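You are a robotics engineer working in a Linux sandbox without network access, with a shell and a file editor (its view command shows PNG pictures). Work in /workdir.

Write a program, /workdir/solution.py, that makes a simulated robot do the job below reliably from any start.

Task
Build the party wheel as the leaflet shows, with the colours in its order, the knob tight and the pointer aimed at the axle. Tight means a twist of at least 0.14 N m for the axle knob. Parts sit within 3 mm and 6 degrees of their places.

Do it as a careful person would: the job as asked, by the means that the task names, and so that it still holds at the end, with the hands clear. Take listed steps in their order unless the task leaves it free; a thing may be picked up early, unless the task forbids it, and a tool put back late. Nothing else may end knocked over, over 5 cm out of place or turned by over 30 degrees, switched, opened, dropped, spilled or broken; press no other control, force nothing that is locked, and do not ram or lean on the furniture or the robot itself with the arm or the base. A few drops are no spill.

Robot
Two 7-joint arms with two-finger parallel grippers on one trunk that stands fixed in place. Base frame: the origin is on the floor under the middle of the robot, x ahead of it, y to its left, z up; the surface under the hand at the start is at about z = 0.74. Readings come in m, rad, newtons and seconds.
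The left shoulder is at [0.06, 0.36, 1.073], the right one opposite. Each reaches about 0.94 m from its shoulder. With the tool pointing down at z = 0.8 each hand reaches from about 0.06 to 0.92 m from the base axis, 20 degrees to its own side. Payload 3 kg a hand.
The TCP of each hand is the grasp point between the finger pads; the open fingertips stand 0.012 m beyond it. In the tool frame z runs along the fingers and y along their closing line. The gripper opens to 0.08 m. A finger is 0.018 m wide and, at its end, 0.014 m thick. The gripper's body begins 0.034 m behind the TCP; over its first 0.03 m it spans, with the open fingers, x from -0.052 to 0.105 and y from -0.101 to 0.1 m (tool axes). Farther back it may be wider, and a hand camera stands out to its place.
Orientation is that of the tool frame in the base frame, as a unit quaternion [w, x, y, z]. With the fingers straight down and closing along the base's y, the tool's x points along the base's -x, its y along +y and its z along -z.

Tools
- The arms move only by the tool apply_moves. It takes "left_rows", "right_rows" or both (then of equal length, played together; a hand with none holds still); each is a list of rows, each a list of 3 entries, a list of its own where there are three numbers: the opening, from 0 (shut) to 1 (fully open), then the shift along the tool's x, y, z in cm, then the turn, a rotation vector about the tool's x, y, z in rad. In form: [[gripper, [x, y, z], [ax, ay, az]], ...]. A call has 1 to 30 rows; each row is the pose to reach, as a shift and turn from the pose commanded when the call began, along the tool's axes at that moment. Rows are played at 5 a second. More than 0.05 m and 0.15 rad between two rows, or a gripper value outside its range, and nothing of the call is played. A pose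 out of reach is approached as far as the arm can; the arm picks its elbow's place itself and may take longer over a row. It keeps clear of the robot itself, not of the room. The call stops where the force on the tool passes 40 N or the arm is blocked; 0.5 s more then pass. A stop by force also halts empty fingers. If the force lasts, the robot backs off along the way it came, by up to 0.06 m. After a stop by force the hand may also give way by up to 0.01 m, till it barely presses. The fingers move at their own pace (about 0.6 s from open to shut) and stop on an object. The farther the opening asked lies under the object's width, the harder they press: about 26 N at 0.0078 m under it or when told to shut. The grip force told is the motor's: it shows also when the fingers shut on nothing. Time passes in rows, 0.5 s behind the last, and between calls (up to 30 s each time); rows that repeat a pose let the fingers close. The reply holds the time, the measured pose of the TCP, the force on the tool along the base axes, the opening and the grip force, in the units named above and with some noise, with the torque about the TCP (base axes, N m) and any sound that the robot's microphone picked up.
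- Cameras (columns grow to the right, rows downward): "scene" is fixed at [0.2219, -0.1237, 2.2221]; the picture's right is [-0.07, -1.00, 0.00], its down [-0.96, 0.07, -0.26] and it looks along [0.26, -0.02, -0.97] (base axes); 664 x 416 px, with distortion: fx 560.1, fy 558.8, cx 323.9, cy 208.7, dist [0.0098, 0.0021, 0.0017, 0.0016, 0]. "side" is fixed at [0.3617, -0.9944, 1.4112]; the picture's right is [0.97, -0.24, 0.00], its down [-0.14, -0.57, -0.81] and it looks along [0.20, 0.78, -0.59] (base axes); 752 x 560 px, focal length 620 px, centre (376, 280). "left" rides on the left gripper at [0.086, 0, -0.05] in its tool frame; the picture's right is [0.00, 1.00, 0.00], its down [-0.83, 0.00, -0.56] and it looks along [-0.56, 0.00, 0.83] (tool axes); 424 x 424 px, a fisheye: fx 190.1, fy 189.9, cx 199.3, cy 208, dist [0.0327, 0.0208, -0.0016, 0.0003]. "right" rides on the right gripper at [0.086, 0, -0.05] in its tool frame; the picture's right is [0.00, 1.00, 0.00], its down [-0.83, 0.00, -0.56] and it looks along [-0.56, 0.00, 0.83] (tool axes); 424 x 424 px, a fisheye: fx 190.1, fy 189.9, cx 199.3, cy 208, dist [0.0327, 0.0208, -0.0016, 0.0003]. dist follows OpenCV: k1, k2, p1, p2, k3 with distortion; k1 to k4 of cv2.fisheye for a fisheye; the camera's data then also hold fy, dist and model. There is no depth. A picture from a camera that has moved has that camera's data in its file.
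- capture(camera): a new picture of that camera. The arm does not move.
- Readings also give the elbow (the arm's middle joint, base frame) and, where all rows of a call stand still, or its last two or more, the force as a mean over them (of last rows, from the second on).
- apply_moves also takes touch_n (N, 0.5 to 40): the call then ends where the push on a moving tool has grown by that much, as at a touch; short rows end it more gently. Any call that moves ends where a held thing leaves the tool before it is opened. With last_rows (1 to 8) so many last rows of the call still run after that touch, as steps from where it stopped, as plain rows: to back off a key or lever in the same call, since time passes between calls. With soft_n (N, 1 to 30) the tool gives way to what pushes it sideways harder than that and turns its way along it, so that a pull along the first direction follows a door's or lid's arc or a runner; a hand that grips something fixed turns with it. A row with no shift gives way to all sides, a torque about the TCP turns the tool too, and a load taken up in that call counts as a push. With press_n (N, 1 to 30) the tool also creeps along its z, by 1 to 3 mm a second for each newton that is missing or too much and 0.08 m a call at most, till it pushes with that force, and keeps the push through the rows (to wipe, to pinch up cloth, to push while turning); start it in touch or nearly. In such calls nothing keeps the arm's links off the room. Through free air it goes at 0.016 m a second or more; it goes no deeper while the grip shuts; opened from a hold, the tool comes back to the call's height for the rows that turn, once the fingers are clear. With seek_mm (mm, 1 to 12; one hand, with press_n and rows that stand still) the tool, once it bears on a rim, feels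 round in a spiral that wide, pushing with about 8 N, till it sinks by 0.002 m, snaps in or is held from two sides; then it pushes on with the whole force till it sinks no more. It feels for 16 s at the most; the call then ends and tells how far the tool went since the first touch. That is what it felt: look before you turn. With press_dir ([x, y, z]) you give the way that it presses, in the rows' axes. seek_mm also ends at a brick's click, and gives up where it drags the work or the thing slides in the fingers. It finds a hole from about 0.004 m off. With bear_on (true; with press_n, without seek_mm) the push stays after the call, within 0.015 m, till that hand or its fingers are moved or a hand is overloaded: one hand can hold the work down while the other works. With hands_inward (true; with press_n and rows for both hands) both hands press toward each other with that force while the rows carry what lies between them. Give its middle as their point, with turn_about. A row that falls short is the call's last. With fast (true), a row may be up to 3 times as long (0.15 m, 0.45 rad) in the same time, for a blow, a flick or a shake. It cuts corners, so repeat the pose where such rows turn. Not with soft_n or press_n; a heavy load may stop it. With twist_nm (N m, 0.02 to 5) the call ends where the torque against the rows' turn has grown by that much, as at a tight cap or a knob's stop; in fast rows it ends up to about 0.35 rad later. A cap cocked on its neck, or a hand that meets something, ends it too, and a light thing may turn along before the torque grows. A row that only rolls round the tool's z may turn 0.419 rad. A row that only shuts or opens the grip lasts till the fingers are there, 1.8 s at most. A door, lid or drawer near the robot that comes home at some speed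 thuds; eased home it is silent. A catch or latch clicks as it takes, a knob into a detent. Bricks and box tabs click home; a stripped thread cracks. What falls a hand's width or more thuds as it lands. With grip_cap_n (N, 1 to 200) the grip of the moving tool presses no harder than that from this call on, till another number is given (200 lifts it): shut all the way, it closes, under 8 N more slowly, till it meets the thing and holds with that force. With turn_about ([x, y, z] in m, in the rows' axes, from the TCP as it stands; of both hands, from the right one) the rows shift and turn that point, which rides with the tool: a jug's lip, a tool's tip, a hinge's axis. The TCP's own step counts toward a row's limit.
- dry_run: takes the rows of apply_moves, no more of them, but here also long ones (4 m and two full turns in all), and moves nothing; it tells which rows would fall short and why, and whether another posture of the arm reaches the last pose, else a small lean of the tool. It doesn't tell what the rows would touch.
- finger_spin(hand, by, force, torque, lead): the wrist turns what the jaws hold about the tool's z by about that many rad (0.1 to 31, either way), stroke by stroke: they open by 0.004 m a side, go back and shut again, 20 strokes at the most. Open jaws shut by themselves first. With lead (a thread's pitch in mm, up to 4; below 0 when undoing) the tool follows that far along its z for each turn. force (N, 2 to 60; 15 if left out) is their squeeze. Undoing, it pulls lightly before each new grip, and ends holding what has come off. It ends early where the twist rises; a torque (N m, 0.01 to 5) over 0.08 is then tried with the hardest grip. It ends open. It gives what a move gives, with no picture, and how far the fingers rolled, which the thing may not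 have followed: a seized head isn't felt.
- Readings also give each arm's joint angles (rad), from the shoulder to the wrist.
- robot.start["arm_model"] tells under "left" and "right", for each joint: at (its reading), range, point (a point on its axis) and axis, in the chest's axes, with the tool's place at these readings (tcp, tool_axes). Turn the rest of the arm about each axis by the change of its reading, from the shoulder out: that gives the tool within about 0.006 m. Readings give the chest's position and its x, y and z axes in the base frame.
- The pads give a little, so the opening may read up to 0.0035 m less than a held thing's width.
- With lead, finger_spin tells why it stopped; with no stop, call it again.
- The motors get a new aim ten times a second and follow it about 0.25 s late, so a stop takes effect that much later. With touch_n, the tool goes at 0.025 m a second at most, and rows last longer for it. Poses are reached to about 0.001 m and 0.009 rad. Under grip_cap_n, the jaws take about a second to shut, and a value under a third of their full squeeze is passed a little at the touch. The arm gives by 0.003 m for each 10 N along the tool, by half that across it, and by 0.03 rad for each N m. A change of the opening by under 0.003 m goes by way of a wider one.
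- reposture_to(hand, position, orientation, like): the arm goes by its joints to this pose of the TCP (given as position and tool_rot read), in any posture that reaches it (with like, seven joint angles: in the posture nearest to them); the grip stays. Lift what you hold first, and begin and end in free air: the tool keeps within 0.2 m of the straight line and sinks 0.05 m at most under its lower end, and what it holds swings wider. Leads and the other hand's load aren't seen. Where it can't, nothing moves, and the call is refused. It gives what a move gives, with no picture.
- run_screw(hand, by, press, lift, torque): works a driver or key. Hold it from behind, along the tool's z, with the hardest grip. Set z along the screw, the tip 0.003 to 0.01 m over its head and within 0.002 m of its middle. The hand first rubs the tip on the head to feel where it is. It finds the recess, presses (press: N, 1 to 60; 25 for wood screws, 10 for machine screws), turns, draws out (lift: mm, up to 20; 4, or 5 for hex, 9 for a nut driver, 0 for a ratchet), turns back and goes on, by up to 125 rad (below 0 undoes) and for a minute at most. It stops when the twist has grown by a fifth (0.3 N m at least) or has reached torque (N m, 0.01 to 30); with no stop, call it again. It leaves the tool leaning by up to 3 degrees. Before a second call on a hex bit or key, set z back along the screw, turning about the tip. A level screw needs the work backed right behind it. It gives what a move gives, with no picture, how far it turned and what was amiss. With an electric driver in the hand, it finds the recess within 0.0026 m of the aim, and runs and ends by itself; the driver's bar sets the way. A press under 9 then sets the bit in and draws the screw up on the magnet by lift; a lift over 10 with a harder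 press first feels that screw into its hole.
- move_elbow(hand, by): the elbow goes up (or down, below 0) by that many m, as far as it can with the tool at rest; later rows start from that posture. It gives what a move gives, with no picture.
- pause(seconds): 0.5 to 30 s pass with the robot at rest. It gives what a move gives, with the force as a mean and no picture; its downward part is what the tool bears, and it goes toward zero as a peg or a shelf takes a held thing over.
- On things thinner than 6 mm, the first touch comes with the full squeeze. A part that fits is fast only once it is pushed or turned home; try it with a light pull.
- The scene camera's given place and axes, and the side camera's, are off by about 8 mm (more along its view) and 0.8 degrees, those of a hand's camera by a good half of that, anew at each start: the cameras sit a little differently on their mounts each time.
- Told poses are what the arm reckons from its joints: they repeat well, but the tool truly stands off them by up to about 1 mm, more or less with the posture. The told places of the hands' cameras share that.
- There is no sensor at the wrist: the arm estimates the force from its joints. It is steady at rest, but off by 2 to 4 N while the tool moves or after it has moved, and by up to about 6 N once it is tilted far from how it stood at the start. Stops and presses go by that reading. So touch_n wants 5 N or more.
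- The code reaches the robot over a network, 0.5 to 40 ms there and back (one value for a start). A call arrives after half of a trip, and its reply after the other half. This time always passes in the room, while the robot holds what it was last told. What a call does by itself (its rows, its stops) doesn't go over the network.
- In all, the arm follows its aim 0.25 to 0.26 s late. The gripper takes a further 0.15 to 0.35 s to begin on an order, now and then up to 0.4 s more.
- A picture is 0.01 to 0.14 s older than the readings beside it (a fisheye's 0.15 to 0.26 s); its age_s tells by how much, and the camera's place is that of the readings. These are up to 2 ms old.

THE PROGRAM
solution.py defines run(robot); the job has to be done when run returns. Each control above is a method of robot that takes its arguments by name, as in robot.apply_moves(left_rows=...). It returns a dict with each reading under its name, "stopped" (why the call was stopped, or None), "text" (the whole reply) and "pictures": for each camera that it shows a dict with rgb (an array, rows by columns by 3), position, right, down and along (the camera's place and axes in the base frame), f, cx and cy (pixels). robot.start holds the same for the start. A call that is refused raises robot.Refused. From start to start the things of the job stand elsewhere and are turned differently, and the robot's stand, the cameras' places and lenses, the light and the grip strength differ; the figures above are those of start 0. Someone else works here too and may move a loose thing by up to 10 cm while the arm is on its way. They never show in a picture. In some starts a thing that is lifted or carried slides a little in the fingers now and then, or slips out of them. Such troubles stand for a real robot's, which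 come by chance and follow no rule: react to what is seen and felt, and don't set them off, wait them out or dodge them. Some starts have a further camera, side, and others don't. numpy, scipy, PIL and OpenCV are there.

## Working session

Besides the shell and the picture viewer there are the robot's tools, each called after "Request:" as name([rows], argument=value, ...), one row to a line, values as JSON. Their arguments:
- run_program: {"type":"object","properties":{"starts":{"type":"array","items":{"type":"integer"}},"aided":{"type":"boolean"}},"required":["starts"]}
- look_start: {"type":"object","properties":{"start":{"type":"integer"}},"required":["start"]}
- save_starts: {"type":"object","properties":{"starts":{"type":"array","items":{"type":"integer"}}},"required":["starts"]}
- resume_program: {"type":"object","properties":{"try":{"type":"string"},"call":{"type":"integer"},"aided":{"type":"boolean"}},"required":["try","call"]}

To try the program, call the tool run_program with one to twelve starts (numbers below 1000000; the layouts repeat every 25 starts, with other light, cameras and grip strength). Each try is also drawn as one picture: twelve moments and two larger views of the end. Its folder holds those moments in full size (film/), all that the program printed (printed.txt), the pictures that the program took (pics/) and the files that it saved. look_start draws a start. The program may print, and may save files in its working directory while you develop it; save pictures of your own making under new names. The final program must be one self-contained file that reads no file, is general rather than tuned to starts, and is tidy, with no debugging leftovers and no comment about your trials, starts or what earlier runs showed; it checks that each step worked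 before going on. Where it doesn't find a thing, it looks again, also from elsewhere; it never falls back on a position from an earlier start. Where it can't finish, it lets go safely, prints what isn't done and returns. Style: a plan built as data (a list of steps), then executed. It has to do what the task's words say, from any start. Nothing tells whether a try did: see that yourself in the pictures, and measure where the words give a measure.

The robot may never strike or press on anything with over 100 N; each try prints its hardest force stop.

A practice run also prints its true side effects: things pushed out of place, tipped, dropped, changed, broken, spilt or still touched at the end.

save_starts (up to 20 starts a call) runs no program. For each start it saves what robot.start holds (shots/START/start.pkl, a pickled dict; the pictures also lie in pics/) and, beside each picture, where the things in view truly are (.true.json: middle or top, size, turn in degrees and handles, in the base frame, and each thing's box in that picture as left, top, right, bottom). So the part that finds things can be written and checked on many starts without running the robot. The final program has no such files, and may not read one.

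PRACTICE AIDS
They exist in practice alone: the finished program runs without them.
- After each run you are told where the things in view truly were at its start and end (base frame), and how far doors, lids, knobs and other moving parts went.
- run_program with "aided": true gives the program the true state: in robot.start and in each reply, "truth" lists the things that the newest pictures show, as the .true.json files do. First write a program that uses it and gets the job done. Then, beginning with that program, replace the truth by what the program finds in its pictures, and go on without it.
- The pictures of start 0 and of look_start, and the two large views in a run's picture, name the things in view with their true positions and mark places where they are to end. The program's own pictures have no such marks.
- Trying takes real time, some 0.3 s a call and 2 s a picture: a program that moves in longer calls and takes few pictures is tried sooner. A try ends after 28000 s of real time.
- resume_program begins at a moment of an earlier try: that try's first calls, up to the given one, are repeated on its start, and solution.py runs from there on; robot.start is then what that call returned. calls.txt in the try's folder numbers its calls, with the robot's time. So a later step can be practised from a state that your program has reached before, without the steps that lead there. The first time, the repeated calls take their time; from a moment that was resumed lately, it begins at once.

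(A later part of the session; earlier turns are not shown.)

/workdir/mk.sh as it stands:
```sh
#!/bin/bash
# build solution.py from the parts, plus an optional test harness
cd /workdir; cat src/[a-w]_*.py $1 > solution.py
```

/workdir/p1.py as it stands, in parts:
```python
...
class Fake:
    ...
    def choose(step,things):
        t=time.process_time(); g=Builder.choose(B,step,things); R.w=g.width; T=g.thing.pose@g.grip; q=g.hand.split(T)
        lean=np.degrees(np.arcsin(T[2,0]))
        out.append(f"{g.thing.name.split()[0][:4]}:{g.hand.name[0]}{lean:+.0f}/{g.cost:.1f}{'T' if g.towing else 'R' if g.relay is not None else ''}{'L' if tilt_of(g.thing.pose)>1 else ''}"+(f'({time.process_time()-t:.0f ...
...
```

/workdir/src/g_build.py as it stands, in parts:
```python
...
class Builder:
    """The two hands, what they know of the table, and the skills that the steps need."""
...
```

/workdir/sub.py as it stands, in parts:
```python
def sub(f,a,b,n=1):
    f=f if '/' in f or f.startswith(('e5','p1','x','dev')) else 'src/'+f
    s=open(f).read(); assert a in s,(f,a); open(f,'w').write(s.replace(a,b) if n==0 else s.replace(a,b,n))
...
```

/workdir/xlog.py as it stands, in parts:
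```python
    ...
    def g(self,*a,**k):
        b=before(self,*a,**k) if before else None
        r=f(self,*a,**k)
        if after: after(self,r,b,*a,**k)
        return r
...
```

```bash
cd /workdir && sed -n 250,500p src/g_build.py; cat src/h_run.py; cat xlog.py; cat p1.py; cat lg.sh
```

```text
        hand.play(hand.route([way @ start], 0.005))
        plinth.pose = pose((hand.tool - start)[:3, 3] * (1, 1, 0)) @ plinth.pose
        hand.grip(grasp.opening)
        hand.move(HOVER @ hand.tool, stride=0.017)
        self.look_at(hand, grasp.thing.pose, hand.split(hand.tool)[5])

    def relay(self, _, grasp, goal):
        """Take a thing and put it down in a better place."""
        self.pick(grasp)
        self.set_down(goal)

    def close_on(self, grasp):
        """Lower the fingers round a thing and shut them."""
        thing, hand, tool = grasp.thing, grasp.hand, grasp.thing.pose @ grasp.grip
        hand.move(shift(z=0.035) @ tool)
        if grasp.play < PLAY:
            hand.aim(shift(z=0.025) @ tool)
        if hand.feel(tool, 10, 0.005) < 2.5 * MM:
            hand.grip(0)
            if -4 * MM < hand.width - grasp.width < 2.5 * MM:
                return
            hand.grip(grasp.opening)
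        self.failures.append(tool)
        thing.lost = not thing.fitted
        raise Trouble(f"the fingers did not close on the {thing.name} as they should")

    def pick(self, grasp):
        """Take a thing and lift it. The pads set it square between them."""
        thing, hand, tool = grasp.thing, grasp.hand, grasp.thing.pose @ grasp.grip
        self.close_on(grasp)
        axes = thing.pose[:3, :2] @ circle(1, 24 if len(GRIPS[thing.model][1]) > 4 else 4).T
        square = swung(inv(tool)[:3, :3] @ axes[:, (tool[:3, 1] @ axes).argmax()], np.array([0, 1, 0]))
        grasp.grip = grasp.grip @ inv(square) @ pose((inv(tool) @ hand.tool)[:3, 3] * (1, 0, 1))
        self.grasp, thing.held = grasp, True
        at_rest = thing.base or np.allclose(thing.pose, thing.kind.at_rest(thing.pose), atol=0.002)
        self.measure_hold(hand.look(), JUST_TAKEN if at_rest else KNOCKED)
        grasp.taken = grasp.grip
        hand.move(HOVER @ tool, stride=0.017)
        self.check_hold()

    def check_hold(self):
        """Make sure that the thing is still between the fingers."""
        grasp = self.grasp
        if grasp.hand.width < grasp.width - 5 * MM:
            thing, self.grasp = grasp.thing, None
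            thing.settle(grasp.hand.tool @ inv(grasp.grip))
            thing.lost = True
            raise Trouble(f"the {thing.name} slipped out of the fingers")

    def measure_hold(self, view, play=CARRIED):
        """See how the thing sits between the fingers."""
        grasp = self.grasp
        behind = [(BUSH_RING, self.world["disc"].pose)] if grasp.thing.model is PEG else []
        grasp.grip = inv(in_fingers(grasp.thing.kind, view.tool @ inv(grasp.grip), view, play, behind)) @ view.tool

    def lower(self, T, force, extra=0.0):
        """Lower the held thing until it touches. Returns how far above this pose that is."""
        grasp, tool = self.grasp, T @ self.grasp.grip
        grasp.hand.feel(shift(z=-max(0, grasp.sag(T)) - extra) @ tool, force)
        return grasp.hand.tool[2, 3] - tool[2, 3]

    def let_go(self, T, base=None):
        grasp, hand = self.grasp, self.grasp.hand
        hand.grip(grasp.opening)
        self.grasp = None
        grasp.thing.settle(T, base)
        hand.move(HOVER @ hand.tool, stride=0.017)

    def set_down(self, goal=None):
        """Put the held thing on the table, at a goal or wherever there is room."""
        grasp, hand, room = self.grasp, self.grasp.hand, self.room()
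        if goal is None:
            spots = free_spots(grasp.thing.model, room, hand.tool, 8)
            goals = Goals([spot @ turn @ rest for spot in spots for turn in ANY_TURN[::2]
                           for rest, _ in grasp.thing.kind.rests], room)
            ranked = goals.ranked(grasp)
            if not ranked:
                raise Trouble(f"there is no room to put the {grasp.thing.name} down")
            goal = goals.poses[ranked[0][1]]
        self.travel(hand, HOVER @ goal @ grasp.grip)
        self.check_hold()
        self.measure_hold(self.look(hand))
        hand.move(shift(z=0.015) @ goal @ grasp.grip)
        self.lower(goal, 5, 2 * MM)
        self.let_go(goal)

    def bring(self, step):
        """Carry the held thing over a seat and down to just above its mate. Returns the seat."""
        grasp, hand, thing = self.grasp, self.grasp.hand, self.grasp.thing
        seats, base = self.seats(step, thing)
        wheel = [self.world["plinth"], self.world["disc"], base]
        for _ in range(4):
            ranked = self.goals(step, thing).ranked(grasp)
            if not ranked:
                break
            seat, before = seats[ranked[0][1]], base.pose
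            dodged = seat @ shift(step.dodge)
            height = max(CARRY_HEIGHT - (before @ seat)[2, 3], step.entry + 0.015)
            self.travel(hand, shift(z=height) @ before @ dodged @ grasp.grip)
            self.check_hold()
            if thing.model is DISC:
                self.watch(self.other(hand), base)
            self.measure_hold(self.look(hand, wheel))
            if base.lost:
                break
            if apart(before @ seat, base.pose @ seat) < 0.008:
                hand.feel(shift(z=step.entry + 4 * MM) @ base.pose @ dodged @ grasp.grip, 8, 0.005)
                self.check_hold()
                self.measure_hold(self.look(hand, wheel))
                return seat
        raise Trouble(f"the {thing.name} can't be brought to its place")

    def watch(self, hand, thing):
        """Let the free hand look at a thing from the side."""
        hand.opening = FULL_WIDTH
        x, y = thing.pose[:2, 3]
        self.go(hand, shift(x, y + 0.3 * hand.side, TABLE_Z + 0.22) @ spin(-hand.side * np.pi / 2) @ DOWN @ pitch(-0.3))
        self.look(hand)
        self.park(hand)

    def insert(self, step, seat):
        """Lower the held thing into its seat. Returns whether it went all the way."""
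        grasp, hand, goal = self.grasp, self.grasp.hand, self.world[step.base].pose @ seat
        hand.aim(shift(z=step.entry + 3 * MM) @ goal @ grasp.grip)
        goal = shift(z=step.let_go + step.thread) @ goal
        close = max(3 * MM, step.loose_from - grasp.sag(goal))
        if self.lower(goal, 6, 2 * MM) > close:
            hand.play([hand.tool] * 2, press_n=6, seek_mm=3, press_dir=(-hand.tool[2, :3]).tolist())
            self.check_hold()
            found = pose((hand.tool - goal @ grasp.grip)[:3, 3] * (1, 1, 0)) @ goal
            if self.lower(found, 6, 2 * MM) > close:
                return False
            self.measure_hold(hand.look())
        self.check_hold()
        return tilt_of(hand.tool @ inv(grasp.grip)) < 0.22

    def screw(self, step):
        """Turn the knob until it has gone down its thread and stays put under the twist asked for."""
        hand, turned, stops = self.grasp.hand, 0.0, 0
        needed = 2 * np.pi * step.thread / (THREAD_PITCH * MM)
        for _ in range(10):
            reply = hand.call("finger_spin", hand=hand.name, by=25, lead=THREAD_PITCH, torque=TIGHT)
            turned += abs(reply["fingers rolled"])
            stops = stops + 1 if "torque" in (reply["stopped"] or "") else 0
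            if stops > 1 and abs(reply["fingers rolled"]) < 0.8 or turned > 2 * needed:
                break
        return stops > 1 and turned > needed / 2

    def fit_in(self, step, grasp, _):
        """Take a thing, bring it to a seat, fit it there and check that it sits."""
        hand, thing, base = grasp.hand, grasp.thing, self.world[step.base]
        self.pick(grasp)
        for _ in range(2):
            seat = self.bring(step)
            if self.insert(step, seat):
                break
            hand.move(shift(z=step.entry + 0.02) @ hand.tool, stride=0.01)
            self.check_hold()
            self.measure_hold(self.look(hand), KNOCKED)
        else:
            raise Trouble(f"the {thing.name} does not go in")
        tight = not step.thread or self.screw(step)
        if thing.model is DISC:
            seat = step.seats["disc"][0]
        self.let_go(base.pose @ seat, base)
        thing.fitted = True
        if not (self.sits(thing, hand) and tight):
            thing.settle(thing.pose)
            thing.fitted, thing.lost = False, True
            raise Trouble(f"the {thing.name} does not sit right")

    def sits(self, thing, hand):
        """Whether a thing shows in its seat; in doubt the hand looks from more sides."""
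        wheel, views, roll = [self.world["plinth"], self.world["disc"]], [], hand.split(hand.tool)[5]
        for turn in (0, 1.3, 2.2):
            views.append(self.look_at(hand, thing.pose, roll - turn * np.sign(roll), thing.pose[2, 3] - TABLE_Z + 0.09)
                         if turn else self.look(hand, wheel))
            there, near = (examine(thing.kind, thing.pose, views, self.world.bodies(thing.pose, thing), doubt)
                           for doubt in (MM, 5 * MM))
            if (there.score > (FOUND if turn else SURE) and apart(there.pose, thing.pose) < 2.2 * MM
                    and there.score > 0.8 * near.score):
                return True
        return False

    def recover(self):
        """After a trouble: put down what is held, and lift the hand clear."""
        hand = self.busy
        if self.grasp:
            self.check_hold()
        if hand and hand.tool[2, 3] < CARRY_HEIGHT + 0.04:
            hand.move(HOVER @ hand.tool, stride=0.017)
        if self.grasp:
            self.set_down()

    def carry_out(self, step):
        """Fit all parts of a step, with a few tries to spare."""
        things, last = [thing for thing in self.world.things if thing.name in step.seats], None
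        base = self.world[step.base]
        for _ in range(2 * len(things) + SPARE_TRIES):
            loose = [thing for thing in things if not thing.fitted]
            if not loose:
                return
            try:
                if last:
                    self.recover()
                last = None
                self.find_lost([base, *loose])
                act, grasp, goal = self.choose(step, loose)
                if grasp.thing.model is DISC and not grasp.thing.fitted:
                    self.look_at(grasp.hand, base.pose, 0, 0.12, exact=[base])
                if self.approach(grasp):
                    act(step, grasp, goal)
            except Trouble as trouble:
                print(f"{step.title}: {trouble}")
                last = trouble
        if not all(thing.fitted for thing in things):
            raise Trouble(str(last or "the parts keep moving"))


# ---------------------------------------------------------------- the plan

def build_plan(colour_order):
    """The leaflet's steps, in its order."""
    def on_axle(height, turns):
        return [shift(AXLE_X * MM, 0, height * MM) @ turn for turn in turns]

    def on_hub(height):
        return [shift(z=height * MM) @ turn for turn in ANY_TURN]

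    pockets = {f"{colour} wedge": [sixth @ spin(np.pi / 6) @ shift(POCKET_RADIUS * MM, 0, 9 * MM)]
               for colour, sixth in zip(colour_order, SIXTHS)}
    bushes = [sixth @ shift(BUSH_RADIUS * MM, 0, 9.5 * MM) @ turn for sixth in SIXTHS for turn in ANY_TURN]
    socket = [shift(SOCKET_X * MM, 0, 18 * MM) @ turn for turn in ANY_TURN[::6]]
    return [
        Step("ring onto the axle", "plinth", {"ring": on_axle(18, ANY_TURN)}, entry=63 * MM, let_go=20 * MM),
        Step("disc onto the axle", "plinth", {"disc": on_axle(28, SIXTHS)}, entry=53 * MM),
        Step("wedges into the disc", "disc", pockets, entry=7 * MM, dodge=3 * MM),
        Step("pegs into the rim", "disc", {"peg": bushes}, entry=11.5 * MM, loose_from=8 * MM),
        Step("washer onto the axle", "disc", {"washer": on_hub(36)}, entry=17 * MM),
        Step("knob screwed tight", "disc", {"knob": on_hub(45)}, entry=8 * MM, thread=6 * MM),
        Step("post into the socket", "plinth", {"post": socket}, entry=14 * MM),
        Step("pointer onto the post", "plinth", {"pointer": [shift(SOCKET_X * MM, 0, 75.5 * MM) @ spin(np.pi)]},
             entry=12.5 * MM),
    ]


def run(robot):
    builder = Builder(robot)
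    remaining = ["finding the parts", "all steps of the leaflet"]
    try:
        plan = build_plan(builder.get_ready())
        for k, step in enumerate(plan):
            remaining = [later.title for later in plan[k:]]
            builder.carry_out(step)
        print("The party wheel is built.")
    except Trouble as trouble:
        print(f"Stopped: {trouble}. Not done: {'; '.join(remaining)}.")
    for act in (builder.recover, *(partial(builder.park, hand) for hand in builder.hands)):
        try:
            act()
        except Trouble as trouble:
            print(f"While clearing the hands: {trouble}")


# ================================================================ practice logging
import pickle, traceback, builtins
np.set_printoptions(suppress=True,precision=1,linewidth=220)
DET=open('detail.txt','w'); LOOKS=[]; ST=dict(n=0,t=0,truth=[],pic=None,B=None)
NAME={'plinth':'wheel plinth','disc':'wheel disc','ring':'bearing ring','washer':'hub washer','peg':'wheel peg'}
def note(*a): builtins.print(f"[{ST['n']} {ST['t']:.0f}s]",*a,file=DET,flush=True)
def print(*a): builtins.print(f"[{ST['n']} {ST['t']:.0f}s]",*a); note('PRINT',*a)
_call=Hand.call
def call(self,control,**k):
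    if control!='dry_run': ST['n']+=1
    r=_call(self,control,**k); ST['t']=r.get('time',ST['t'])
    if 'truth' in r: ST['truth']=r['truth']
    if control=='capture': ST['pic']=r['pictures'][self.name]
    elif control=='dry_run':
        if 'fall short' in r['text']: note('    dry',r['text'][:260].replace('\n',' | '))
    else:
        rows=k.get(self.name+'_rows',[]); extra=[l for l in r['text'].split('\n') if not l.startswith(('left_','right_','chest','time','stops so far','left joints','right joints'))]
        note('    ',self.name[0],control if control!='apply_moves' else len(rows),{a:b for a,b in k.items() if 'rows' not in a and a!='hand'} or '',1000*(self.tool[:3,3]-TABLE_Z*UP),'F',self.reading('contact_force'),'w %.1f'%(1000*self.width),'q',np.degrees(self.reading('joint angles')).round().astype(int),' | '.join(extra)[:300])
    return r
Hand.call=call
def mid(t,T): return moved(T,(t.model.corners.min(0)+t.model.corners.max(0))/2)
def verr(t,T=None):
    T=t.pose if T is None else T
    c=[x for x in ST['truth'] if x['name']==NAME.get(t.name,t.name)]
    if not c: return ''
    x=min(c,key=lambda x:np.linalg.norm(mid(t,T)-x['centre'])); return f"err{1000*(mid(t,T)-x['centre'])} tilt {x['tilt']}"
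def snap(W): return [(t.name,None if t.place is None else t.pose.copy(),t.lost,t.held,t.fitted,t.base and t.base.name) for t in W.things]
_hl=Hand.look
def hl(self):
    v=_hl(self); B=ST['B']; g=B.grasp
    LOOKS.append(dict(ST['pic'],n=ST['n'],cam=self.name,width=self.width,mount=self.mount,truth=ST['truth'],world=snap(B.world),table=B.world.table,held=g and (g.thing.name,g.hand.name,g.grip.copy())))
    return v
Hand.look=hl
def wrapm(cls,name,after=None,before=None):
    f=getattr(cls,name)
    def g(self,*a,**k):
        b=before(self,*a,**k) if before else None
        r=f(self,*a,**k)
        if after: after(self,r,b,*a,**k)
        return r
    setattr(cls,name,g)
def after_look(B,v,b,hand,exact=()):
    ch=[]
    for t,o in zip(B.world.things,b):
        if t.place is None or o[1] is None or t.held: continue
        d=apart(t.pose,o[1])
        if t in exact or (d>0.003 and t.base is None) or t.lost!=o[2]: ch.append(f"{t.name} s{SC.get(t,-1):.2f} d{1000*d:.1f}/{np.degrees(wrap(yaw_of(t.pose)-yaw_of(o[1]))):.1f}{' LOST' if t.lost else ''} {verr(t)}")
        if d>0.02 and t.base is None: print('moved',t.name,round(1000*d),verr(t))
    note('  look',hand.name,'; '.join(ch))
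SC={}
_ex=World.track
def track(self,view,exact=(),screens=()):
    SC.clear(); global examine
    e=examine
    def ex(kind,T,*a,**k):
        r=e(kind,T,*a,**k)
        for t in self.things:
            if t.kind is kind and t.place is not None and np.allclose(t.pose,T): SC.setdefault(t,r.score)
        return r
    examine=ex
    try: return _ex(self,view,exact,screens)
    finally: examine=e
World.track=track
wrapm(Builder,'look',after_look,lambda B,*a,**k: snap(B.world))
def after_choose(B,r,b,*a):
    act,g,goal=r
    note('CHOOSE',act.__name__,g.thing.name,g.hand.name,'at',1000*(g.thing.pose[:3,3]-TABLE_Z*UP),'lean %.0f roll %.0f cost %.1f slack %.3f'%(np.degrees(np.arcsin((g.thing.pose@g.grip)[2,0])),np.degrees(ROLL_MIDDLE+g.hand.split(g.thing.pose@g.grip)[5]),g.cost,g.hand.slack(g.thing.pose@g.grip)),'to',1000*goal[:2,3])
    if act.__name__ in('tow','haul'): print(act.__name__,g.thing.name)
wrapm(Builder,'choose',after_choose)
wrapm(Builder,'find_lost',lambda B,r,b,T: [print('found',t.name,1000*(t.pose[:3,3]-TABLE_Z*UP),'tilt %.0f'%np.degrees(tilt_of(t.pose)),verr(t)) for t in b if ST['n']>23],lambda B,T:[t for t in T if t.lost])
def after_hold(B,r,b,*a):
    g=B.grasp; D=b@inv(g.grip); D=inv(b)@g.grip; A,C=inv(b),inv(g.grip); m=g.thing.model.solids[0].middle
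    note('  hold',g.thing.name,'J' if a[1:]==(JUST_TAKEN,) else 'K' if a[1:]==(KNOCKED,) else 'C',1000*(moved(C,m)-moved(A,m)),np.degrees(turn_of(C@inv(A))),verr(g.thing,g.hand.tool@C),'vs %.0f'%np.degrees(tilt_of(g.hand.tool@C)))
wrapm(Builder,'measure_hold',after_hold,lambda B,*a: B.grasp.grip.copy())
_si=Builder.sits
def si(B,t,hand):
    global examine
    e=examine; R=[]
    def ex(kind,T,V,S,doubt=None):
        r=e(kind,T,V,S,doubt)
        if kind is t.kind and doubt in (MM,5*MM) and np.allclose(T,t.pose): R.append('%.2f/%.1f'%(r.score,1000*apart(r.pose,T)))
        return r
    examine=ex
    try: r=_si(B,t,hand)
    finally: examine=e
    note('  SITS',t.name,r,' '.join(R),verr(t)); return r
Builder.sits=si
wrapm(Builder,'insert',lambda B,r,b,*a: note('  insert',r))
def after_ready(B,r,b):
    note('ready',r,[(h.name,1000*(inv(NOMINAL_MOUNT)@h.mount)[:3,3],np.degrees(turn_of(inv(NOMINAL_MOUNT)@h.mount)).round(2).tolist()) for h in B.hands],'lost',[t.name for t in B.world.things if t.lost])
wrapm(Builder,'get_ready',after_ready)
wrapm(Builder,'__init__',lambda B,*a: ST.update(B=B))
_run=run
def run(robot):
    t0=time.process_time()
    try: _run(robot)
    except Exception:
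        print(traceback.format_exc()[-1200:])
    finally:
        print('cpu',round(time.process_time()-t0)); pickle.dump(LOOKS,open('looks.pkl','wb'))
"""planner test with a kinematic stand-in"""
from dev import *
import sys
ST=pickle.load(open('shots/0/start.pkl','rb'))
import builtins
def print(*a,**k):
    builtins.print(*a,**k)
import dev; dev.SEEN=set()
def once(x):
    if x not in dev.SEEN: dev.SEEN.add(x); builtins.print('   !',x)
dev.print=once
class Fake:
    class Refused(Exception): pass
    def __init__(s):
        s.start={k:v for k,v in ST.items() if k!='pictures'}; s.r=dict(s.start); s.t=0; s.B=None; s.notes=[]
    def T(s,n):
        w,x,y,z=s.r[n+'_tool_rot']; return pose(s.r[n+'_position'],Rotation.from_quat([x,y,z,w]).as_rotvec())
    def apply_moves(s,left_rows=None,right_rows=None,**k):
        for n,rows in (('left',left_rows),('right',right_rows)):
            if rows:
                T0=s.T(n); last=np.eye(4)
                for g,p,a in rows:
                    S=pose(np.array(p)/100,a); d=inv(last)@S; last=S
                    if np.linalg.norm(d[:3,3])>0.0501 or np.linalg.norm(turn_of(d))>0.1501: raise s.Refused(f'row too long {d[:3,3]} {turn_of(d)}')
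                T=T0@S; x,y,z,w=Rotation.from_matrix(T[:3,:3]).as_quat(); s.r[n+'_position']=T[:3,3].tolist(); s.r[n+'_tool_rot']=[w,x,y,z]
                s.r[n+'_width']=g*0.08 if g>0 else s.w; s.t+=0.5+0.2*len(rows)
        return dict(s.r,stopped=None,time=s.t)
    def dry_run(s,**k): return dict(text='every row is in reach')
def layout(s,f='found.pkl'):
    W=World(); rows=[r for r in pickle.load(open(f,'rb')) if r[0]==s]
    for t,r in zip(W.things,rows):
        if r[5] is not None: t.settle(r[5])
    if apart(W['post'].pose,W['stand'].pose)<.003: W['post'].settle(W['post'].pose,W['stand'])
    return W
def one(s):
    R=Fake(); B=Builder(R); B.world=layout(s); t0=time.process_time(); out=[]
    B.look=lambda *a,**k: None; B.measure_hold=lambda v: None; B.sits=lambda *a: True; B.screw=lambda st: True
    def fl(T):
        for t in B.world.things: t.lost=False
    B.find_lost=fl
    def choose(step,things):
        t=time.process_time(); g=Builder.choose(B,step,things); R.w=g.width; T=g.thing.pose@g.grip; q=g.hand.split(T)
        lean=np.degrees(np.arcsin(T[2,0]))
        out.append(f"{g.thing.name.split()[0][:4]}:{g.hand.name[0]}{lean:+.0f}/{g.cost:.1f}{'T' if g.towing else 'R' if g.relay is not None else ''}{'L' if tilt_of(g.thing.pose)>1 else ''}"+(f'({time.process_time()-t:.0f}s)' if time.process_time()-t>4 else '')); return g
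    B.choose=choose
    try:
        for step in build_plan(['blue','orange','green','purple','red','yellow']): B.carry_out(step)
    except Trouble as e: out.append(f'FAILED {e}')
    print(s,f'sim {R.t:.0f} cpu {time.process_time()-t0:.0f}',' '.join(o for o in out if '-v' in sys.argv or not (o[-1].isdigit() and o.split(':')[-1][1:4] in('+0/','-0/') and float(o.split('/')[1])<1.5)),flush=True)
if __name__=='__main__':
    from multiprocessing import Pool
    S=[int(a) for a in sys.argv[1:] if a.isdigit()] or range(100,125)
    Pool(2).map(one,S,1)
#!/bin/bash
# lg.sh run start from to [pattern]
f=$(ls -d runs/0$1_start$2)/detail.txt
awk -v a=$3 -v b=$4 '{n=substr($1,2)+0} n>=a && n<=b' $f | grep -E "${5:-.}" | sed "s/, 'press_dir[^}]*//; s/ q \[[^]]*\]//; s/; the commanded pose.*//; s/  */ /g; s/the force on the tool changed by as much as was asked/TOUCH/; s/the [a-z]* tool went since the first touch/went/; s/stopped in row/row/; s/ ([a-z]* hand)//; s/plinth s-1.00 [^;]*; //" | cut -c1-${W:-170}
```

```bash
cd /workdir && cat dev.py | head -60; cat sub.py; python - <<'E'
from sub import sub, block
sub('p1.py',"B.measure_hold=lambda v: None;","B.measure_hold=lambda *a: None;")
sub('p1.py',"t=time.process_time(); g=Builder.choose(B,step,things);","t=time.process_time(); res=Builder.choose(B,step,things); act,g,goal=res;")
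sub('p1.py',"{'T' if g.towing else 'R' if g.relay is not None else ''}","{dict(tow='T',relay='R',haul='H',fit_in='')[act.__name__]}")
sub('p1.py',"if time.process_time()-t>4 else '')); return g","if time.process_time()-t>4 else '')); return res")
sub('p1.py',"    B.find_lost=fl\n","    B.find_lost=fl\n    for h in B.hands: h.look=lambda: None\n")
E
./mk.sh && OMP_NUM_THREADS=1 timeout 560 python p1.py
```

```text
import numpy as np, cv2, pickle, glob
from PIL import Image
np.set_printoptions(suppress=True,linewidth=200,precision=3)
for f in sorted(glob.glob('/workdir/src/[a-w]_*.py')): exec(compile(open(f).read(),f,'exec'))
from cam import load, start, truth
def draw(view,items,box=None,k=4,pad=18):
    """items: (model, T_cam, screens)"""
    P=[Sight(view,m,T,sc,most=400).lines(T)[0] for m,T,sc in items]
    A=np.concatenate(P)
    if box is None:
        if not len(A): A=np.array([[200,200.]])
        c=(A.min(0)+A.max(0))/2; r=(A.max(0)-A.min(0)).max()/2+pad
        box=(c[0]-r,c[1]-r,2*r)
    S=k if k>20 else int(box[2]*k); s=S/box[2]
    M=np.array([[s,0,-box[0]*s],[0,s,-box[1]*s]])
    im=cv2.warpAffine(np.clip(view.rgb*1.25,0,255).astype(np.uint8),M,(S,S),flags=cv2.INTER_CUBIC)
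    for p in A:
        q=(p-box[:2])*s; cv2.circle(im,(int(round(q[0]*8)),int(round(q[1]*8))),6,(0,255,255),-1,cv2.LINE_AA,3)
    return im
def sheet(ims,name,cols=4,labels=None):
    h=max(i.shape[0] for i in ims); w=max(i.shape[1] for i in ims)
    W=np.zeros((h*((len(ims)+cols-1)//cols),w*cols,3),np.uint8)
    for i,im in enumerate(ims):
        im=np.ascontiguousarray(im)
        if labels: cv2.putText(im,str(labels[i]),(4,16),0,0.5,(255,255,0),1,cv2.LINE_AA)
        W[(i//cols)*h:(i//cols)*h+im.shape[0],(i%cols)*w:(i%cols)*w+im.shape[1]]=im
    Image.fromarray(W).save(name)
def topview(view,T,half,res):
    g=np.arange(-half,half,res); X,Y=np.meshgrid(g,-g)
    P=moved(T,np.dstack([X,Y,0*X])*MM)
    uv=view.pixels(P).astype(np.float32)
    return np.clip(cv2.remap(view.rgb,uv,None,cv2.INTER_CUBIC)*1.25,0,255).astype(np.uint8)
def gridim(im,half,res,step=10):
    im=im.copy(); o=im.copy()
    for v in np.arange(-(half//step)*step,half,step):
        p=int(round((v+half)/res)); c=(255,255,255) if v else (255,0,0)
        cv2.line(o,(p,0),(p,len(im)),c,1); cv2.line(o,(0,p),(len(im),p),c,1)
    return cv2.addWeighted(im,0.75,o,0.25,0)
def coarse(view,model,T,r=10,yaws=(0,),step=1.0,screens=()):
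    best=(-1,T); O=grid(r*MM,step*MM)
    for a in yaws:
        s,_=search(view,model,T@spin(a),O,screens)
        if s.max()>best[0]: best=(s.max(),pose(O[s.argmax()])@T@spin(a))
    return best
def aff(t,s):
    A=np.diag([*s,1.0]); A[:3,3]=np.array(t)*MM; return A
def rounded(l,w,h,r,at=(0,0),z0=0,**k):
    pts=[]
    for a in np.radians([0,22.5,45,67.5,90]):
        for z in (z0+h-r+r*np.sin(a),z0+r-r*np.sin(a)):
            for c in oblong(l-2*r,w-2*r,at):
                for b in np.radians([0,30,60,90]): pts.append([*(c+np.sign(c-at)*r*np.cos(a)*np.array([np.cos(b),np.sin(b)])),z])
    return Solid(np.round(pts,6),**k)
def line_only(line):
    m=Model([prism(oblong(.01,.01),-50,-49.99,weight=0)],[line]); return m
def shape_fit(V,T0,pieces,mount_free=False,reaches=(4,3,2,1.5,1.5),pose_spread=(3,3,0.001,.05),mount0=None):
    """pieces: name -> (model, [placements], spread of tx,ty,tz,sx,sy,sz (sy<0: tied to sx)), scale about z=0 of model"""
    names=list(pieces); sp=[*(np.array(pose_spread[:3])*MM),pose_spread[3]]+([.005]*3+[.008]*3 if mount_free else [1e-9]*6)
    for n in names: sp+=[max(abs(v),1e-9) for v in pieces[n][2]]
    m0=V[0].mount if mount0 is None else mount0
def sub(f,a,b,n=1):
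    f=f if '/' in f or f.startswith(('e5','p1','x','dev')) else 'src/'+f
    s=open(f).read(); assert a in s,(f,a); open(f,'w').write(s.replace(a,b) if n==0 else s.replace(a,b,n))
def block(f,a,b,new):
    f=f if '/' in f or f.startswith(('p1','x','dev')) else 'src/'+f
    s=open(f).read(); i=s.index(a); j=s.index(b,i) if b else len(s); open(f,'w').write(s[:i]+new+s[j:])
101 sim 392 cpu 19 peg:r+25/1.4 peg:l+15/1.5 poin:r-26/3.8R
100 sim 406 cpu 29 peg:l+15/1.6 peg:l-0/0.3RL(6s) peg:r-15/1.0L wash:r+15/1.0 post:r+15/1.1 poin:r+15/1.6
102 sim 356 cpu 17 peg:l+15/1.4 peg:l+15/1.1 poin:r+15/1.2
103 sim 386 cpu 23 ring:l+45/3.7 gree:r+25/1.5R peg:l+15/0.6 poin:r+35/2.6
104 sim 370 cpu 23 peg:l+15/0.9 peg:l+15/0.9 peg:l+25/1.8
105 sim 377 cpu 20 ring:l+35/2.5 yell:r+0/1.5 peg:l+15/1.3 wash:l+15/1.7 poin:r-15/1.1T
106 sim 370 cpu 22 peg:l+25/2.0
107 sim 394 cpu 22 peg:l+0/0.1(4s) peg:r+15/1.3 peg:l+15/1.0
108 sim 421 cpu 23 ring:r+15/0.9 gree:r+45/5.2R peg:l+0/0.6(5s) peg:r+15/1.0 peg:l+35/2.7
109 sim 401 cpu 22 gree:r+15/2.1 red:r-15/1.5R peg:l+25/2.1 peg:l+35/1.9 peg:l+25/1.8 wash:r+15/1.0 post:r+15/1.0
110 sim 374 cpu 19 purp:r+15/1.0 peg:r+15/0.9 peg:l+35/2.9
111 sim 392 cpu 22 red:r+15/1.6R peg:l+15/1.1 poin:r-26/1.0T
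112 sim 372 cpu 26 peg:l+25/2.1 peg:l-26/2.2T(4s) poin:r-15/2.0
113 sim 375 cpu 18 peg:l-15/0.9L(4s) peg:r+25/1.6
114 sim 369 cpu 19 ring:l+25/1.8 yell:r+15/2.1 gree:r+25/1.0 peg:l+15/0.9 knob:l+0/1.7
115 sim 371 cpu 20 ring:l+35/3.5 peg:l+0/0.5(4s) peg:l+25/1.3 knob:r+0/2.2 post:r+15/2.0
116 sim 370 cpu 20 peg:r+25/1.6 peg:l+35/2.0 peg:l+15/1.8
117 sim 390 cpu 17 ring:r+25/1.4 peg:l+15/1.1 peg:l+25/1.5 peg:r+35/3.3 wash:r+25/2.4
118 sim 421 cpu 26 ring:l+25/2.8 blue:r+25/1.0 purp:r+15/2.4 peg:r-15/2.0L(6s) peg:r+15/1.1 peg:l+25/1.5 peg:l+15/0.7 peg:l+15/0.7 poin:r+0/0.0T
119 sim 381 cpu 23 blue:r+0/1.6 peg:r+15/1.2 poin:r-15/1.2
120 sim 375 cpu 20 peg:l+25/1.4 peg:l+15/1.1 poin:r+0/1.6
121 sim 422 cpu 20 ring:l+35/4.1 blue:r+0/1.5 peg:l+15/0.8 peg:l+35/3.5 knob:r+15/1.8R post:r-26/2.3R
123 sim 385 cpu 20 peg:r+15/1.0 peg:r+25/2.1 peg:l+15/1.0 peg:l+25/2.0 wash:r+15/0.9 poin:r-15/0.5T
122 sim 388 cpu 22 ring:r+25/3.0 peg:l+25/2.2 poin:r-26/3.2R
124 sim 420 cpu 28 ring:l+35/2.9T(4s) ring:l+15/1.2 gree:r+25/2.1R red:r+35/3.6T red:r+15/1.9R wash:r+15/0.8
```

```bash
cd /workdir && ./mk.sh xlog.py && python -c "import ast;ast.parse(open('solution.py').read())"
```

```text
(no output)
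```

Request:
run_program(starts=[110,130,138,149], aided=true)

```text
start 110: the program ran to its end; ended at 778 s after 370 calls; force stops 0; side effects: none; picture: runs/021_start110/film.png
truly, at the start (base frame, m): wheel plinth middle [0.484, -0.144, 0.78], turned 165.0 degrees; bearing ring middle [0.661, -0.105, 0.745], turned -73.0 degrees; wheel disc middle [0.567, 0.254, 0.758], turned -44.0 degrees; red wedge middle [0.496, -0.453, 0.751], turned -91.0 degrees; wheel peg middle [0.83, 0.212, 0.756], turned -113.0 degrees; yellow wedge middle [0.608, -0.304, 0.751], turned -11.0 degrees; wheel peg middle [0.837, 0.417, 0.756], turned 97.0 degrees; blue wedge middle [0.624, -0.402, 0.751], turned -16.0 degrees; wheel peg middle [0.799, -0.073, 0.756], turned -59.0 degrees; orange wedge middle [0.501, -0.301, 0.751], turned 9.0 degrees; wheel peg middle [0.734, -0.001, 0.756], turned -93.0 degrees; green wedge middle [0.734, -0.371, 0.751], turned -2.0 degrees; wheel peg middle [0.914, 0.206, 0.756], turned -27.0 degrees; purple wedge middle [0.832, -0.518, 0.751], turned -135.0 degrees; wheel peg middle [0.62, 0.087, 0.756], turned -17.0 degrees; hub washer middle [0.543, 0.049, 0.744], turned 48.0 degrees
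truly, at the end (base frame, m): wheel plinth middle [0.483, -0.145, 0.78], turned 164.0 degrees; bearing ring middle [0.513, -0.153, 0.763], turned -26.0 degrees; wheel disc middle [0.512, -0.153, 0.786], turned -84.0 degrees; red wedge middle [0.532, -0.108, 0.788], turned 156.0 degrees; wheel peg middle [0.428, -0.115, 0.793], turned -154.0 degrees; yellow wedge middle [0.484, -0.114, 0.788], turned -144.0 degrees; wheel peg middle [0.595, -0.191, 0.793], turned 54.0 degrees; blue wedge middle [0.464, -0.158, 0.788], turned -84.0 degrees; wheel peg middle [0.503, -0.062, 0.793], turned -143.0 degrees; orange wedge middle [0.493, -0.196, 0.788], turned -24.0 degrees; wheel peg middle [0.586, -0.099, 0.793], turned -86.0 degrees; green wedge middle [0.54, -0.192, 0.788], turned 35.0 degrees; wheel peg middle [0.437, -0.206, 0.793], turned 24.0 degrees; purple wedge middle [0.56, -0.148, 0.788], turned 96.0 degrees; wheel peg middle [0.521, -0.245, 0.793], turned -55.0 degrees; hub washer middle [0.513, -0.154, 0.808], turned -7.0 degrees
[350 772s] The party wheel is built.
[352 778s] cpu 121

start 130: the program ran to its end; ended at 805 s after 384 calls; force stops 0; side effects: none; picture: runs/021_start130/film.png
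truly, at the start (base frame, m): wheel plinth middle [0.617, -0.06, 0.78], turned -1.0 degrees; bearing ring middle [0.901, 0.224, 0.745], turned 8.0 degrees; wheel disc middle [0.516, 0.305, 0.758], turned 48.0 degrees; red wedge middle [0.673, -0.26, 0.751], turned -97.0 degrees; wheel peg middle [0.768, 0.066, 0.756], turned 12.0 degrees; yellow wedge middle [0.781, -0.305, 0.751], turned 83.0 degrees; wheel peg middle [0.734, 0.048, 0.756], turned 58.0 degrees; blue wedge middle [0.68, -0.363, 0.751], turned -146.0 degrees; wheel peg middle [0.639, 0.121, 0.756], turned -43.0 degrees; orange wedge middle [0.716, -0.528, 0.751], turned 126.0 degrees; wheel peg middle [0.869, 0.345, 0.756], turned -106.0 degrees; green wedge middle [0.448, -0.403, 0.751], turned -82.0 degrees; wheel peg middle [0.702, 0.215, 0.756], turned 175.0 degrees; purple wedge middle [0.452, -0.26, 0.751], turned -28.0 degrees; wheel peg middle [0.73, 0.447, 0.756], turned 158.0 degrees; hub washer middle [0.796, 0.006, 0.744], turned 147.0 degrees
truly, at the end (base frame, m): wheel plinth middle [0.616, -0.06, 0.78], turned -1.0 degrees; wheel disc middle [0.586, -0.059, 0.786], turned 0.0 degrees; red wedge middle [0.586, -0.108, 0.788], turned 0.0 degrees; wheel peg middle [0.678, -0.058, 0.793], turned 26.0 degrees; yellow wedge middle [0.628, -0.083, 0.788], turned 61.0 degrees; wheel peg middle [0.631, 0.021, 0.793], turned 90.0 degrees; blue wedge middle [0.628, -0.034, 0.788], turned 121.0 degrees; wheel peg middle [0.539, 0.02, 0.793], turned -58.0 degrees; orange wedge middle [0.585, -0.011, 0.788], turned -180.0 degrees; wheel peg middle [0.541, -0.139, 0.793], turned -60.0 degrees; green wedge middle [0.544, -0.036, 0.788], turned -119.0 degrees; wheel peg middle [0.494, -0.06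, 0.793], turned 114.0 degrees; purple wedge middle [0.545, -0.083, 0.788], turned -60.0 degrees; wheel peg middle [0.632, -0.138, 0.793], turned 128.0 degrees; hub washer middle [0.586, -0.059, 0.808], turned -107.0 degrees; pointer post middle [0.713, -0.062, 0.793], turned -91.0 degrees
[119 224s] moved blue wedge 83 err[ 0.  -0.4 -0.1] tilt 0
[338 759s] tow pointer
[346 776s] found pointer [ 837.8 -364.8    0. ] tilt 0 
[362 799s] The party wheel is built.
[364 805s] cpu 125

start 138: the program ran to its end; ended at 816 s after 383 calls; force stops 0; side effects: none; picture: runs/021_start138/film.png
truly, at the start (base frame, m): wheel plinth middle [0.498, -0.026, 0.78], turned -28.0 degrees; bearing ring middle [0.742, 0.014, 0.745], turned 168.0 degrees; wheel disc middle [0.499, 0.302, 0.758], turned 39.0 degrees; red wedge middle [0.666, -0.249, 0.751], turned 20.0 degrees; wheel peg middle [0.81, -0.006, 0.756], turned -111.0 degrees; yellow wedge middle [0.782, -0.413, 0.751], turned -100.0 degrees; wheel peg middle [0.799, 0.317, 0.756], turned 87.0 degrees; blue wedge middle [0.637, -0.359, 0.751], turned -89.0 degrees; wheel peg middle [0.748, 0.431, 0.746], turned -177.0 degrees; orange wedge middle [0.584, -0.485, 0.751], turned 84.0 degrees; wheel peg middle [0.802, 0.26, 0.756], turned 169.0 degrees; green wedge middle [0.689, -0.514, 0.751], turned -104.0 degrees; wheel peg middle [0.801, -0.173, 0.756], turned -61.0 degrees; purple wedge middle [0.412, -0.426, 0.751], turned -41.0 degrees; wheel peg middle [0.683, -0.084, 0.756], turned -97.0 degrees; hub washer middle [0.575, -0.252, 0.744], turned 51.0 degrees
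truly, at the end (base frame, m): wheel plinth middle [0.497, -0.027, 0.78], turned -28.0 degrees; bearing ring middle [0.471, -0.012, 0.763], turned 124.0 degrees; wheel disc middle [0.471, -0.012, 0.786], turned 34.0 degrees; red wedge middle [0.449, -0.055, 0.788], turned -27.0 degrees; wheel peg middle [0.547, 0.039, 0.793], turned 148.0 degrees; yellow wedge middle [0.497, -0.052, 0.788], turned 34.0 degrees; wheel peg middle [0.255, 0.083, 0.746], turned -23.0 degrees; blue wedge middle [0.518, -0.009, 0.788], turned 93.0 degrees; wheel peg middle [0.394, -0.063, 0.794], turned 64.0 degrees; orange wedge middle [0.492, 0.031, 0.788], turned 153.0 degrees; wheel peg middle [0.553, -0.053, 0.793], turned 109.0 degrees; green wedge middle [0.444, 0.028, 0.788], turned -146.0 degrees; wheel peg middle [0.465, 0.079, 0.793], turned 2.0 degrees; purple wedge middle [0.423, -0.015, 0.788], turned -86.0 degrees; wheel peg middle [0.476, -0.104, 0.793], turned -91.0 degrees; hub washer middle [0.471, -0.012, 0.808], turned 99.0 degrees
[50 101s] disc onto the axle: the left arm stopped: stopped in row 4 (left hand): the held thing left the tool; the commanded pose is now the measured one
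[50 101s] disc onto the axle: the disc slipped out of the fingers
[53 104s] found disc [499.5 302.8   0. ] tilt 0 err[-0.5  0.8  0. ] tilt 0
[362 809s] The party wheel is built.
[364 816s] cpu 116

start 149: the program ran to its end; ended at 1059 s after 491 calls; force stops 0; side effects: none; picture: runs/021_start149/film.png
truly, at the start (base frame, m): wheel plinth middle [0.465, -0.097, 0.78], turned 102.0 degrees; bearing ring middle [0.922, 0.181, 0.745], turned 126.0 degrees; wheel disc middle [0.548, 0.176, 0.758], turned -176.0 degrees; red wedge middle [0.942, -0.352, 0.751], turned 176.0 degrees; wheel peg middle [0.625, 0.413, 0.756], turned -16.0 degrees; yellow wedge middle [0.643, -0.065, 0.751], turned -100.0 degrees; wheel peg middle [0.674, 0.336, 0.756], turned 176.0 degrees; blue wedge middle [0.674, -0.349, 0.751], turned -67.0 degrees; wheel peg middle [0.711, -0.119, 0.756], turned -120.0 degrees; orange wedge middle [0.568, -0.409, 0.751], turned -104.0 degrees; wheel peg middle [0.743, -0.095, 0.756], turned -20.0 degrees; green wedge middle [0.882, -0.495, 0.751], turned -53.0 degrees; wheel peg middle [0.744, 0.041, 0.756], turned -63.0 degrees; purple wedge middle [0.59, -0.658, 0.751], turned 101.0 degrees; wheel peg middle [0.684, -0.169, 0.756], turned -110.0 degrees; hub washer middle [0.607, -0.182, 0.744], turned 15.0 degrees
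truly, at the end (base frame, m): wheel plinth middle [0.464, -0.098, 0.78], turned 102.0 degrees; bearing ring middle [0.47, -0.128, 0.763], turned -117.0 degrees; wheel disc middle [0.47, -0.128, 0.786], turned 160.0 degrees; red wedge middle [0.518, -0.12, 0.788], turned 100.0 degrees; wheel peg middle [0.556, -0.159, 0.793], turned -37.0 degrees; yellow wedge middle [0.486, -0.083, 0.788], turned 160.0 degrees; wheel peg middle [0.54, -0.068, 0.793], turned 126.0 degrees; blue wedge middle [0.439, -0.092, 0.788], turned -140.0 degrees; wheel peg middle [0.486, -0.219, 0.793], turned -81.0 degrees; orange wedge middle [0.422, -0.136, 0.788], turned -79.0 degrees; wheel peg middle [0.399, -0.188, 0.793], turned -68.0 degrees; green wedge middle [0.454, -0.173, 0.788], turned -20.0 degrees; wheel peg middle [0.383, -0.097, 0.793], turned -127.0 degrees; purple wedge middle [0.501, -0.166, 0.788], turned 40.0 degrees; wheel peg middle [0.453, -0.038, 0.793], turned -54.0 degrees; hub washer middle [0.47, -0.128, 0.808], turned 70.0 degrees
[23 61s] tow ring
[32 84s] found ring [840.8 213.6   0. ] tilt 0 err[ 0.8 -0.4  0. ] tilt 0
[178 344s] tow red wedge
[186 368s] found red wedge [ 928.9 -365.1    0. ] tilt 0 err[-0.1 -0.1 -0.1] tilt 0
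[186 368s] tow red wedge
[194 393s] found red wedge [ 914.1 -382.1    0. ] tilt 0 err[-0.9 -0.1 -0.1] tilt 0
[194 393s] tow red wedge
[202 416s] found red wedge [ 883.2 -393.3    0. ] tilt 0 err[ 0.2  0.7 -0.1] tilt 0
[202 416s] tow red wedge
[206 425s] wedges into the disc: the finger met something on its way to the red wedge
[207 427s] tow red wedge
[211 433s] wedges into the disc: the finger met something on its way to the red wedge
[212 434s] tow red wedge
[220 452s] found red wedge [ 843.3 -412.6    0. ] tilt 0 err[ 0.3  0.4 -0.1] tilt 0
[406 937s] pointer onto the post: the fingers did not close on the pointer as they should
[409 941s] found pointer [ 772.1 -144.2    0. ] tilt 0 
[413 949s] pointer onto the post: the fingers did not close on the pointer as they should
[416 953s] found pointer [ 772.3 -144.2    0. ] tilt 0 
[420 965s] pointer onto the post: the fingers did not close on the pointer as they should
[423 971s] found pointer [ 772.  -144.1    0. ] tilt 0 
[459 1052s] The party wheel is built.
[461 1059s] cpu 156
```

```bash
cd /workdir && W=200 ./lg.sh 21 138 180 364 'CHOOSE|hold|SITS|PRINT|seek|insert' | head -90
```

```text
[180 318s] CHOOSE fit_in peg left at [748.4 415.6 5.8] lean -15 roll 95 cost 0.9 slack 0.098 to [393.2 -59.2]
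[186 327s] hold peg J [-0.1 -0. -0.9] [0. 0.1 0. ] err[0.2 1.4 0.7] tilt 89 vs 90
[189 334s] hold peg C [-0.9 -0. 0.9] [-0. 4.4 0. ] err[ 1.5 1.8 -0.1] tilt 1 vs 4
[191 338s] hold peg C [-0. -0.1 -0. ] [ 0. -0.2 -0. ] err[ 1.4 1.9 -0.3] tilt 4 vs 0
[194 344s] insert True
[197 346s] SITS peg True 0.49/2.1 0.50/2.4 err[1.6 2.5 0.9] tilt 0
[198 357s] CHOOSE fit_in peg right at [684.6 -84. 0. ] lean 0 roll 51 cost 0.2 slack 0.116 to [ 475.4 -100. ]
[204 366s] hold peg J [-0.6 0. -0.5] [-0. -0.1 -0. ] err[ 0.2 1. -0.1] tilt 0 vs 0
[207 369s] hold peg C [-0.2 0.1 0.1] [ 0. -0.4 -0. ] err[-0.4 0.7 0.4] tilt 0 vs 0
[209 373s] hold peg C [-0. 0. -0.2] [-0. 0.1 0. ] err[-0.3 1.1 0.6] tilt 0 vs 0
[211 378s] insert True
[214 380s] SITS peg True 0.44/0.3 0.44/0.3 err[ 0. -0.1 0.9] tilt 0
[214 380s] CHOOSE fit_in peg right at [809.5 -4.8 0. ] lean 25 roll 155 cost 1.6 slack 0.034 to [548.8 37. ]
[220 393s] hold peg J [-1.7 0. -0.3] [ 0. -0.1 -0. ] err[-1.3 -0.6 -1.4] tilt 0 vs 0
[223 400s] hold peg C [ 0.1 -0.1 -0.1] [ 0. 0.2 -0. ] err[ 0. 0.6 -0.8] tilt 0 vs 0
[225 404s] hold peg C [ 0. -0.1 0.1] [-0. 0.1 0. ] err[-0.3 0.1 -0.7] tilt 0 vs 0
[229 410s] insert True
[232 412s] SITS peg True 0.40/0.3 0.40/0.4 err[-0.3 -0.2 -0.1] tilt 0
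[232 412s] CHOOSE fit_in peg right at [ 800. -172.4 0. ] lean 0 roll 16 cost 0.7 slack 0.037 to [467.9 80.1]
[238 421s] hold peg J [-0.4 0.1 -0.3] [-0. -0. 0.] err[1.4 0.5 0.1] tilt 0 vs 0
[241 426s] hold peg C [-0.1 -0.1 0.4] [ 0. -0.3 -0. ] err[ 0.3 1.4 -0.1] tilt 1 vs 1
[243 430s] hold peg C [0. 0.1 0.1] [ 0. 0.1 -0. ] err[-0.6 0.8 0.1] tilt 0 vs 1
[245 434s] insert True
[248 437s] SITS peg True 0.38/0.2 0.29/5.3 err[-1. 0.5 0.9] tilt 0
[249 444s] CHOOSE fit_in peg left at [802.6 260.4 0. ] lean 0 roll 22 cost 0.1 slack 0.051 to [553. -53.]
[255 451s] hold peg J [-0.6 0.1 -0.7] [-0. -0.1 -0. ] err[ 1.6 0.3 -0.5] tilt 0 vs 0
[258 456s] hold peg C [-0.2 -0.1 -0. ] [-0. -0.4 0. ] err[ 0.1 -0.2 -0.4] tilt 0 vs 1
[260 460s] hold peg C [-0.1 0.1 0.2] [ 0. -0.1 -0. ] err[ 0.3 -0.8 -0.7] tilt 1 vs 0
[264 466s] insert True
[267 468s] SITS peg True 0.57/0.4 0.56/0.6 err[0.3 0.5 0.9] tilt 0
[267 468s] CHOOSE fit_in peg left at [799.9 317.7 0. ] lean 0 roll 12 cost 0.1 slack 0.059 to [389.4 30.6]
[273 478s] hold peg J [-0.3 -0. -0.4] [-0. -0.1 -0. ] err[1.7 0.7 0.5] tilt 0 vs 0
[276 483s] hold peg C [-0.2 0. 0.1] [ 0. -0.4 0. ] err[ 0.2 0.3 -0.1] tilt 0 vs 1
[278 487s] hold peg C [-1.2 -0. 0.1] [ 0. -12.6 -0. ] err[ 0.7 -2.9 0.1] tilt 0 vs 13
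[282 493s] insert True
[285 496s] SITS peg True 0.32/1.6 0.31/1.7 err[-76.8 -48.6 -0.1] tilt 0
[286 502s] CHOOSE fit_in washer right at [ 574.2 -251.9 0. ] lean 0 roll 48 cost 0.1 slack 0.268 to [471.1 -9.8]
[292 511s] hold washer J [-0.6 -0. 0. ] [0. 0.2 0. ] err[-0.2 0.5 0. ] tilt 0 vs 0
[295 516s] hold washer C [-0. 0. 0.] [0. 0.2 0. ] err[-0.9 0.1 0. ] tilt 0 vs 0
[297 518s] hold washer C [ 0.1 -0. -0.1] [-0. 0.2 -0. ] err[ 0.3 0.1 -0.1] tilt 1 vs 0
[301 525s] insert True
[304 528s] SITS washer True 0.40/0.3 0.40/0.3 err[-0. -0.9 0. ] tilt 0
[304 528s] CHOOSE fit_in knob right at [755.1 -53.2 0. ] lean 0 roll 21 cost 0.2 slack 0.039 to [471. -11.9]
[310 537s] hold knob J [-0.2 -0.1 -0.7] [-0. -0.1 0. ] vs 0
[313 542s] hold knob C [-0.1 0.1 0. ] [-0. 0.1 -0. ] vs 0
[315 545s] hold knob C [ 0. -0. 0.1] [-0. -0.1 0. ] vs 0
[317 548s] insert True
[324 747s] SITS knob True 0.42/0.6 0.42/0.6 
[324 747s] CHOOSE fit_in post right at [ 746.2 -165.1 5. ] lean 0 roll 75 cost 0.1 slack 0.090 to [582.1 -71.5]
[330 756s] hold post J [-0.3 0.1 -1.1] [ 0. -0. -0.] vs 0
[333 760s] hold post C [ 0.1 -0.2 0.1] [ 0. -0. -0.] vs 0
[335 765s] hold post C [ 0.2 0. -0.3] [-0. -0.3 0. ] vs 0
[340 778s] r 2 {'press_n': 6, 'seek_mm': 3} [580.5 -72.4 67.5] F [-1.4 -1.2 2.3] w 15.4 went: [-0.0011, -0.0011, 0.0] | row 2: it sank and bears again, or is held from two sides
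[342 778s] hold post C [ 0.4 0. -0. ] [-0. 0.5 0. ] vs 1
[342 778s] insert True
[345 782s] SITS post True 0.42/0.6 0.42/0.5 
[345 782s] CHOOSE fit_in pointer right at [ 803.4 -296.7 0. ] lean 0 roll 61 cost 0.1 slack 0.052 to [582.1 -72.7]
[351 791s] hold pointer J [-0.1 -0.1 -0.3] [-0. -0.2 0.1] vs 0
[354 797s] hold pointer C [ 0. -0.3 0. ] [-0. 0.1 0.1] vs 0
[356 800s] hold pointer C [ 0.1 0.1 -0. ] [-0. 0. 0.1] vs 0
[359 806s] insert True
[362 809s] SITS pointer True 0.60/1.0 0.60/1.0 
[362 809s] PRINT The party wheel is built.
[364 816s] PRINT cpu 116
```

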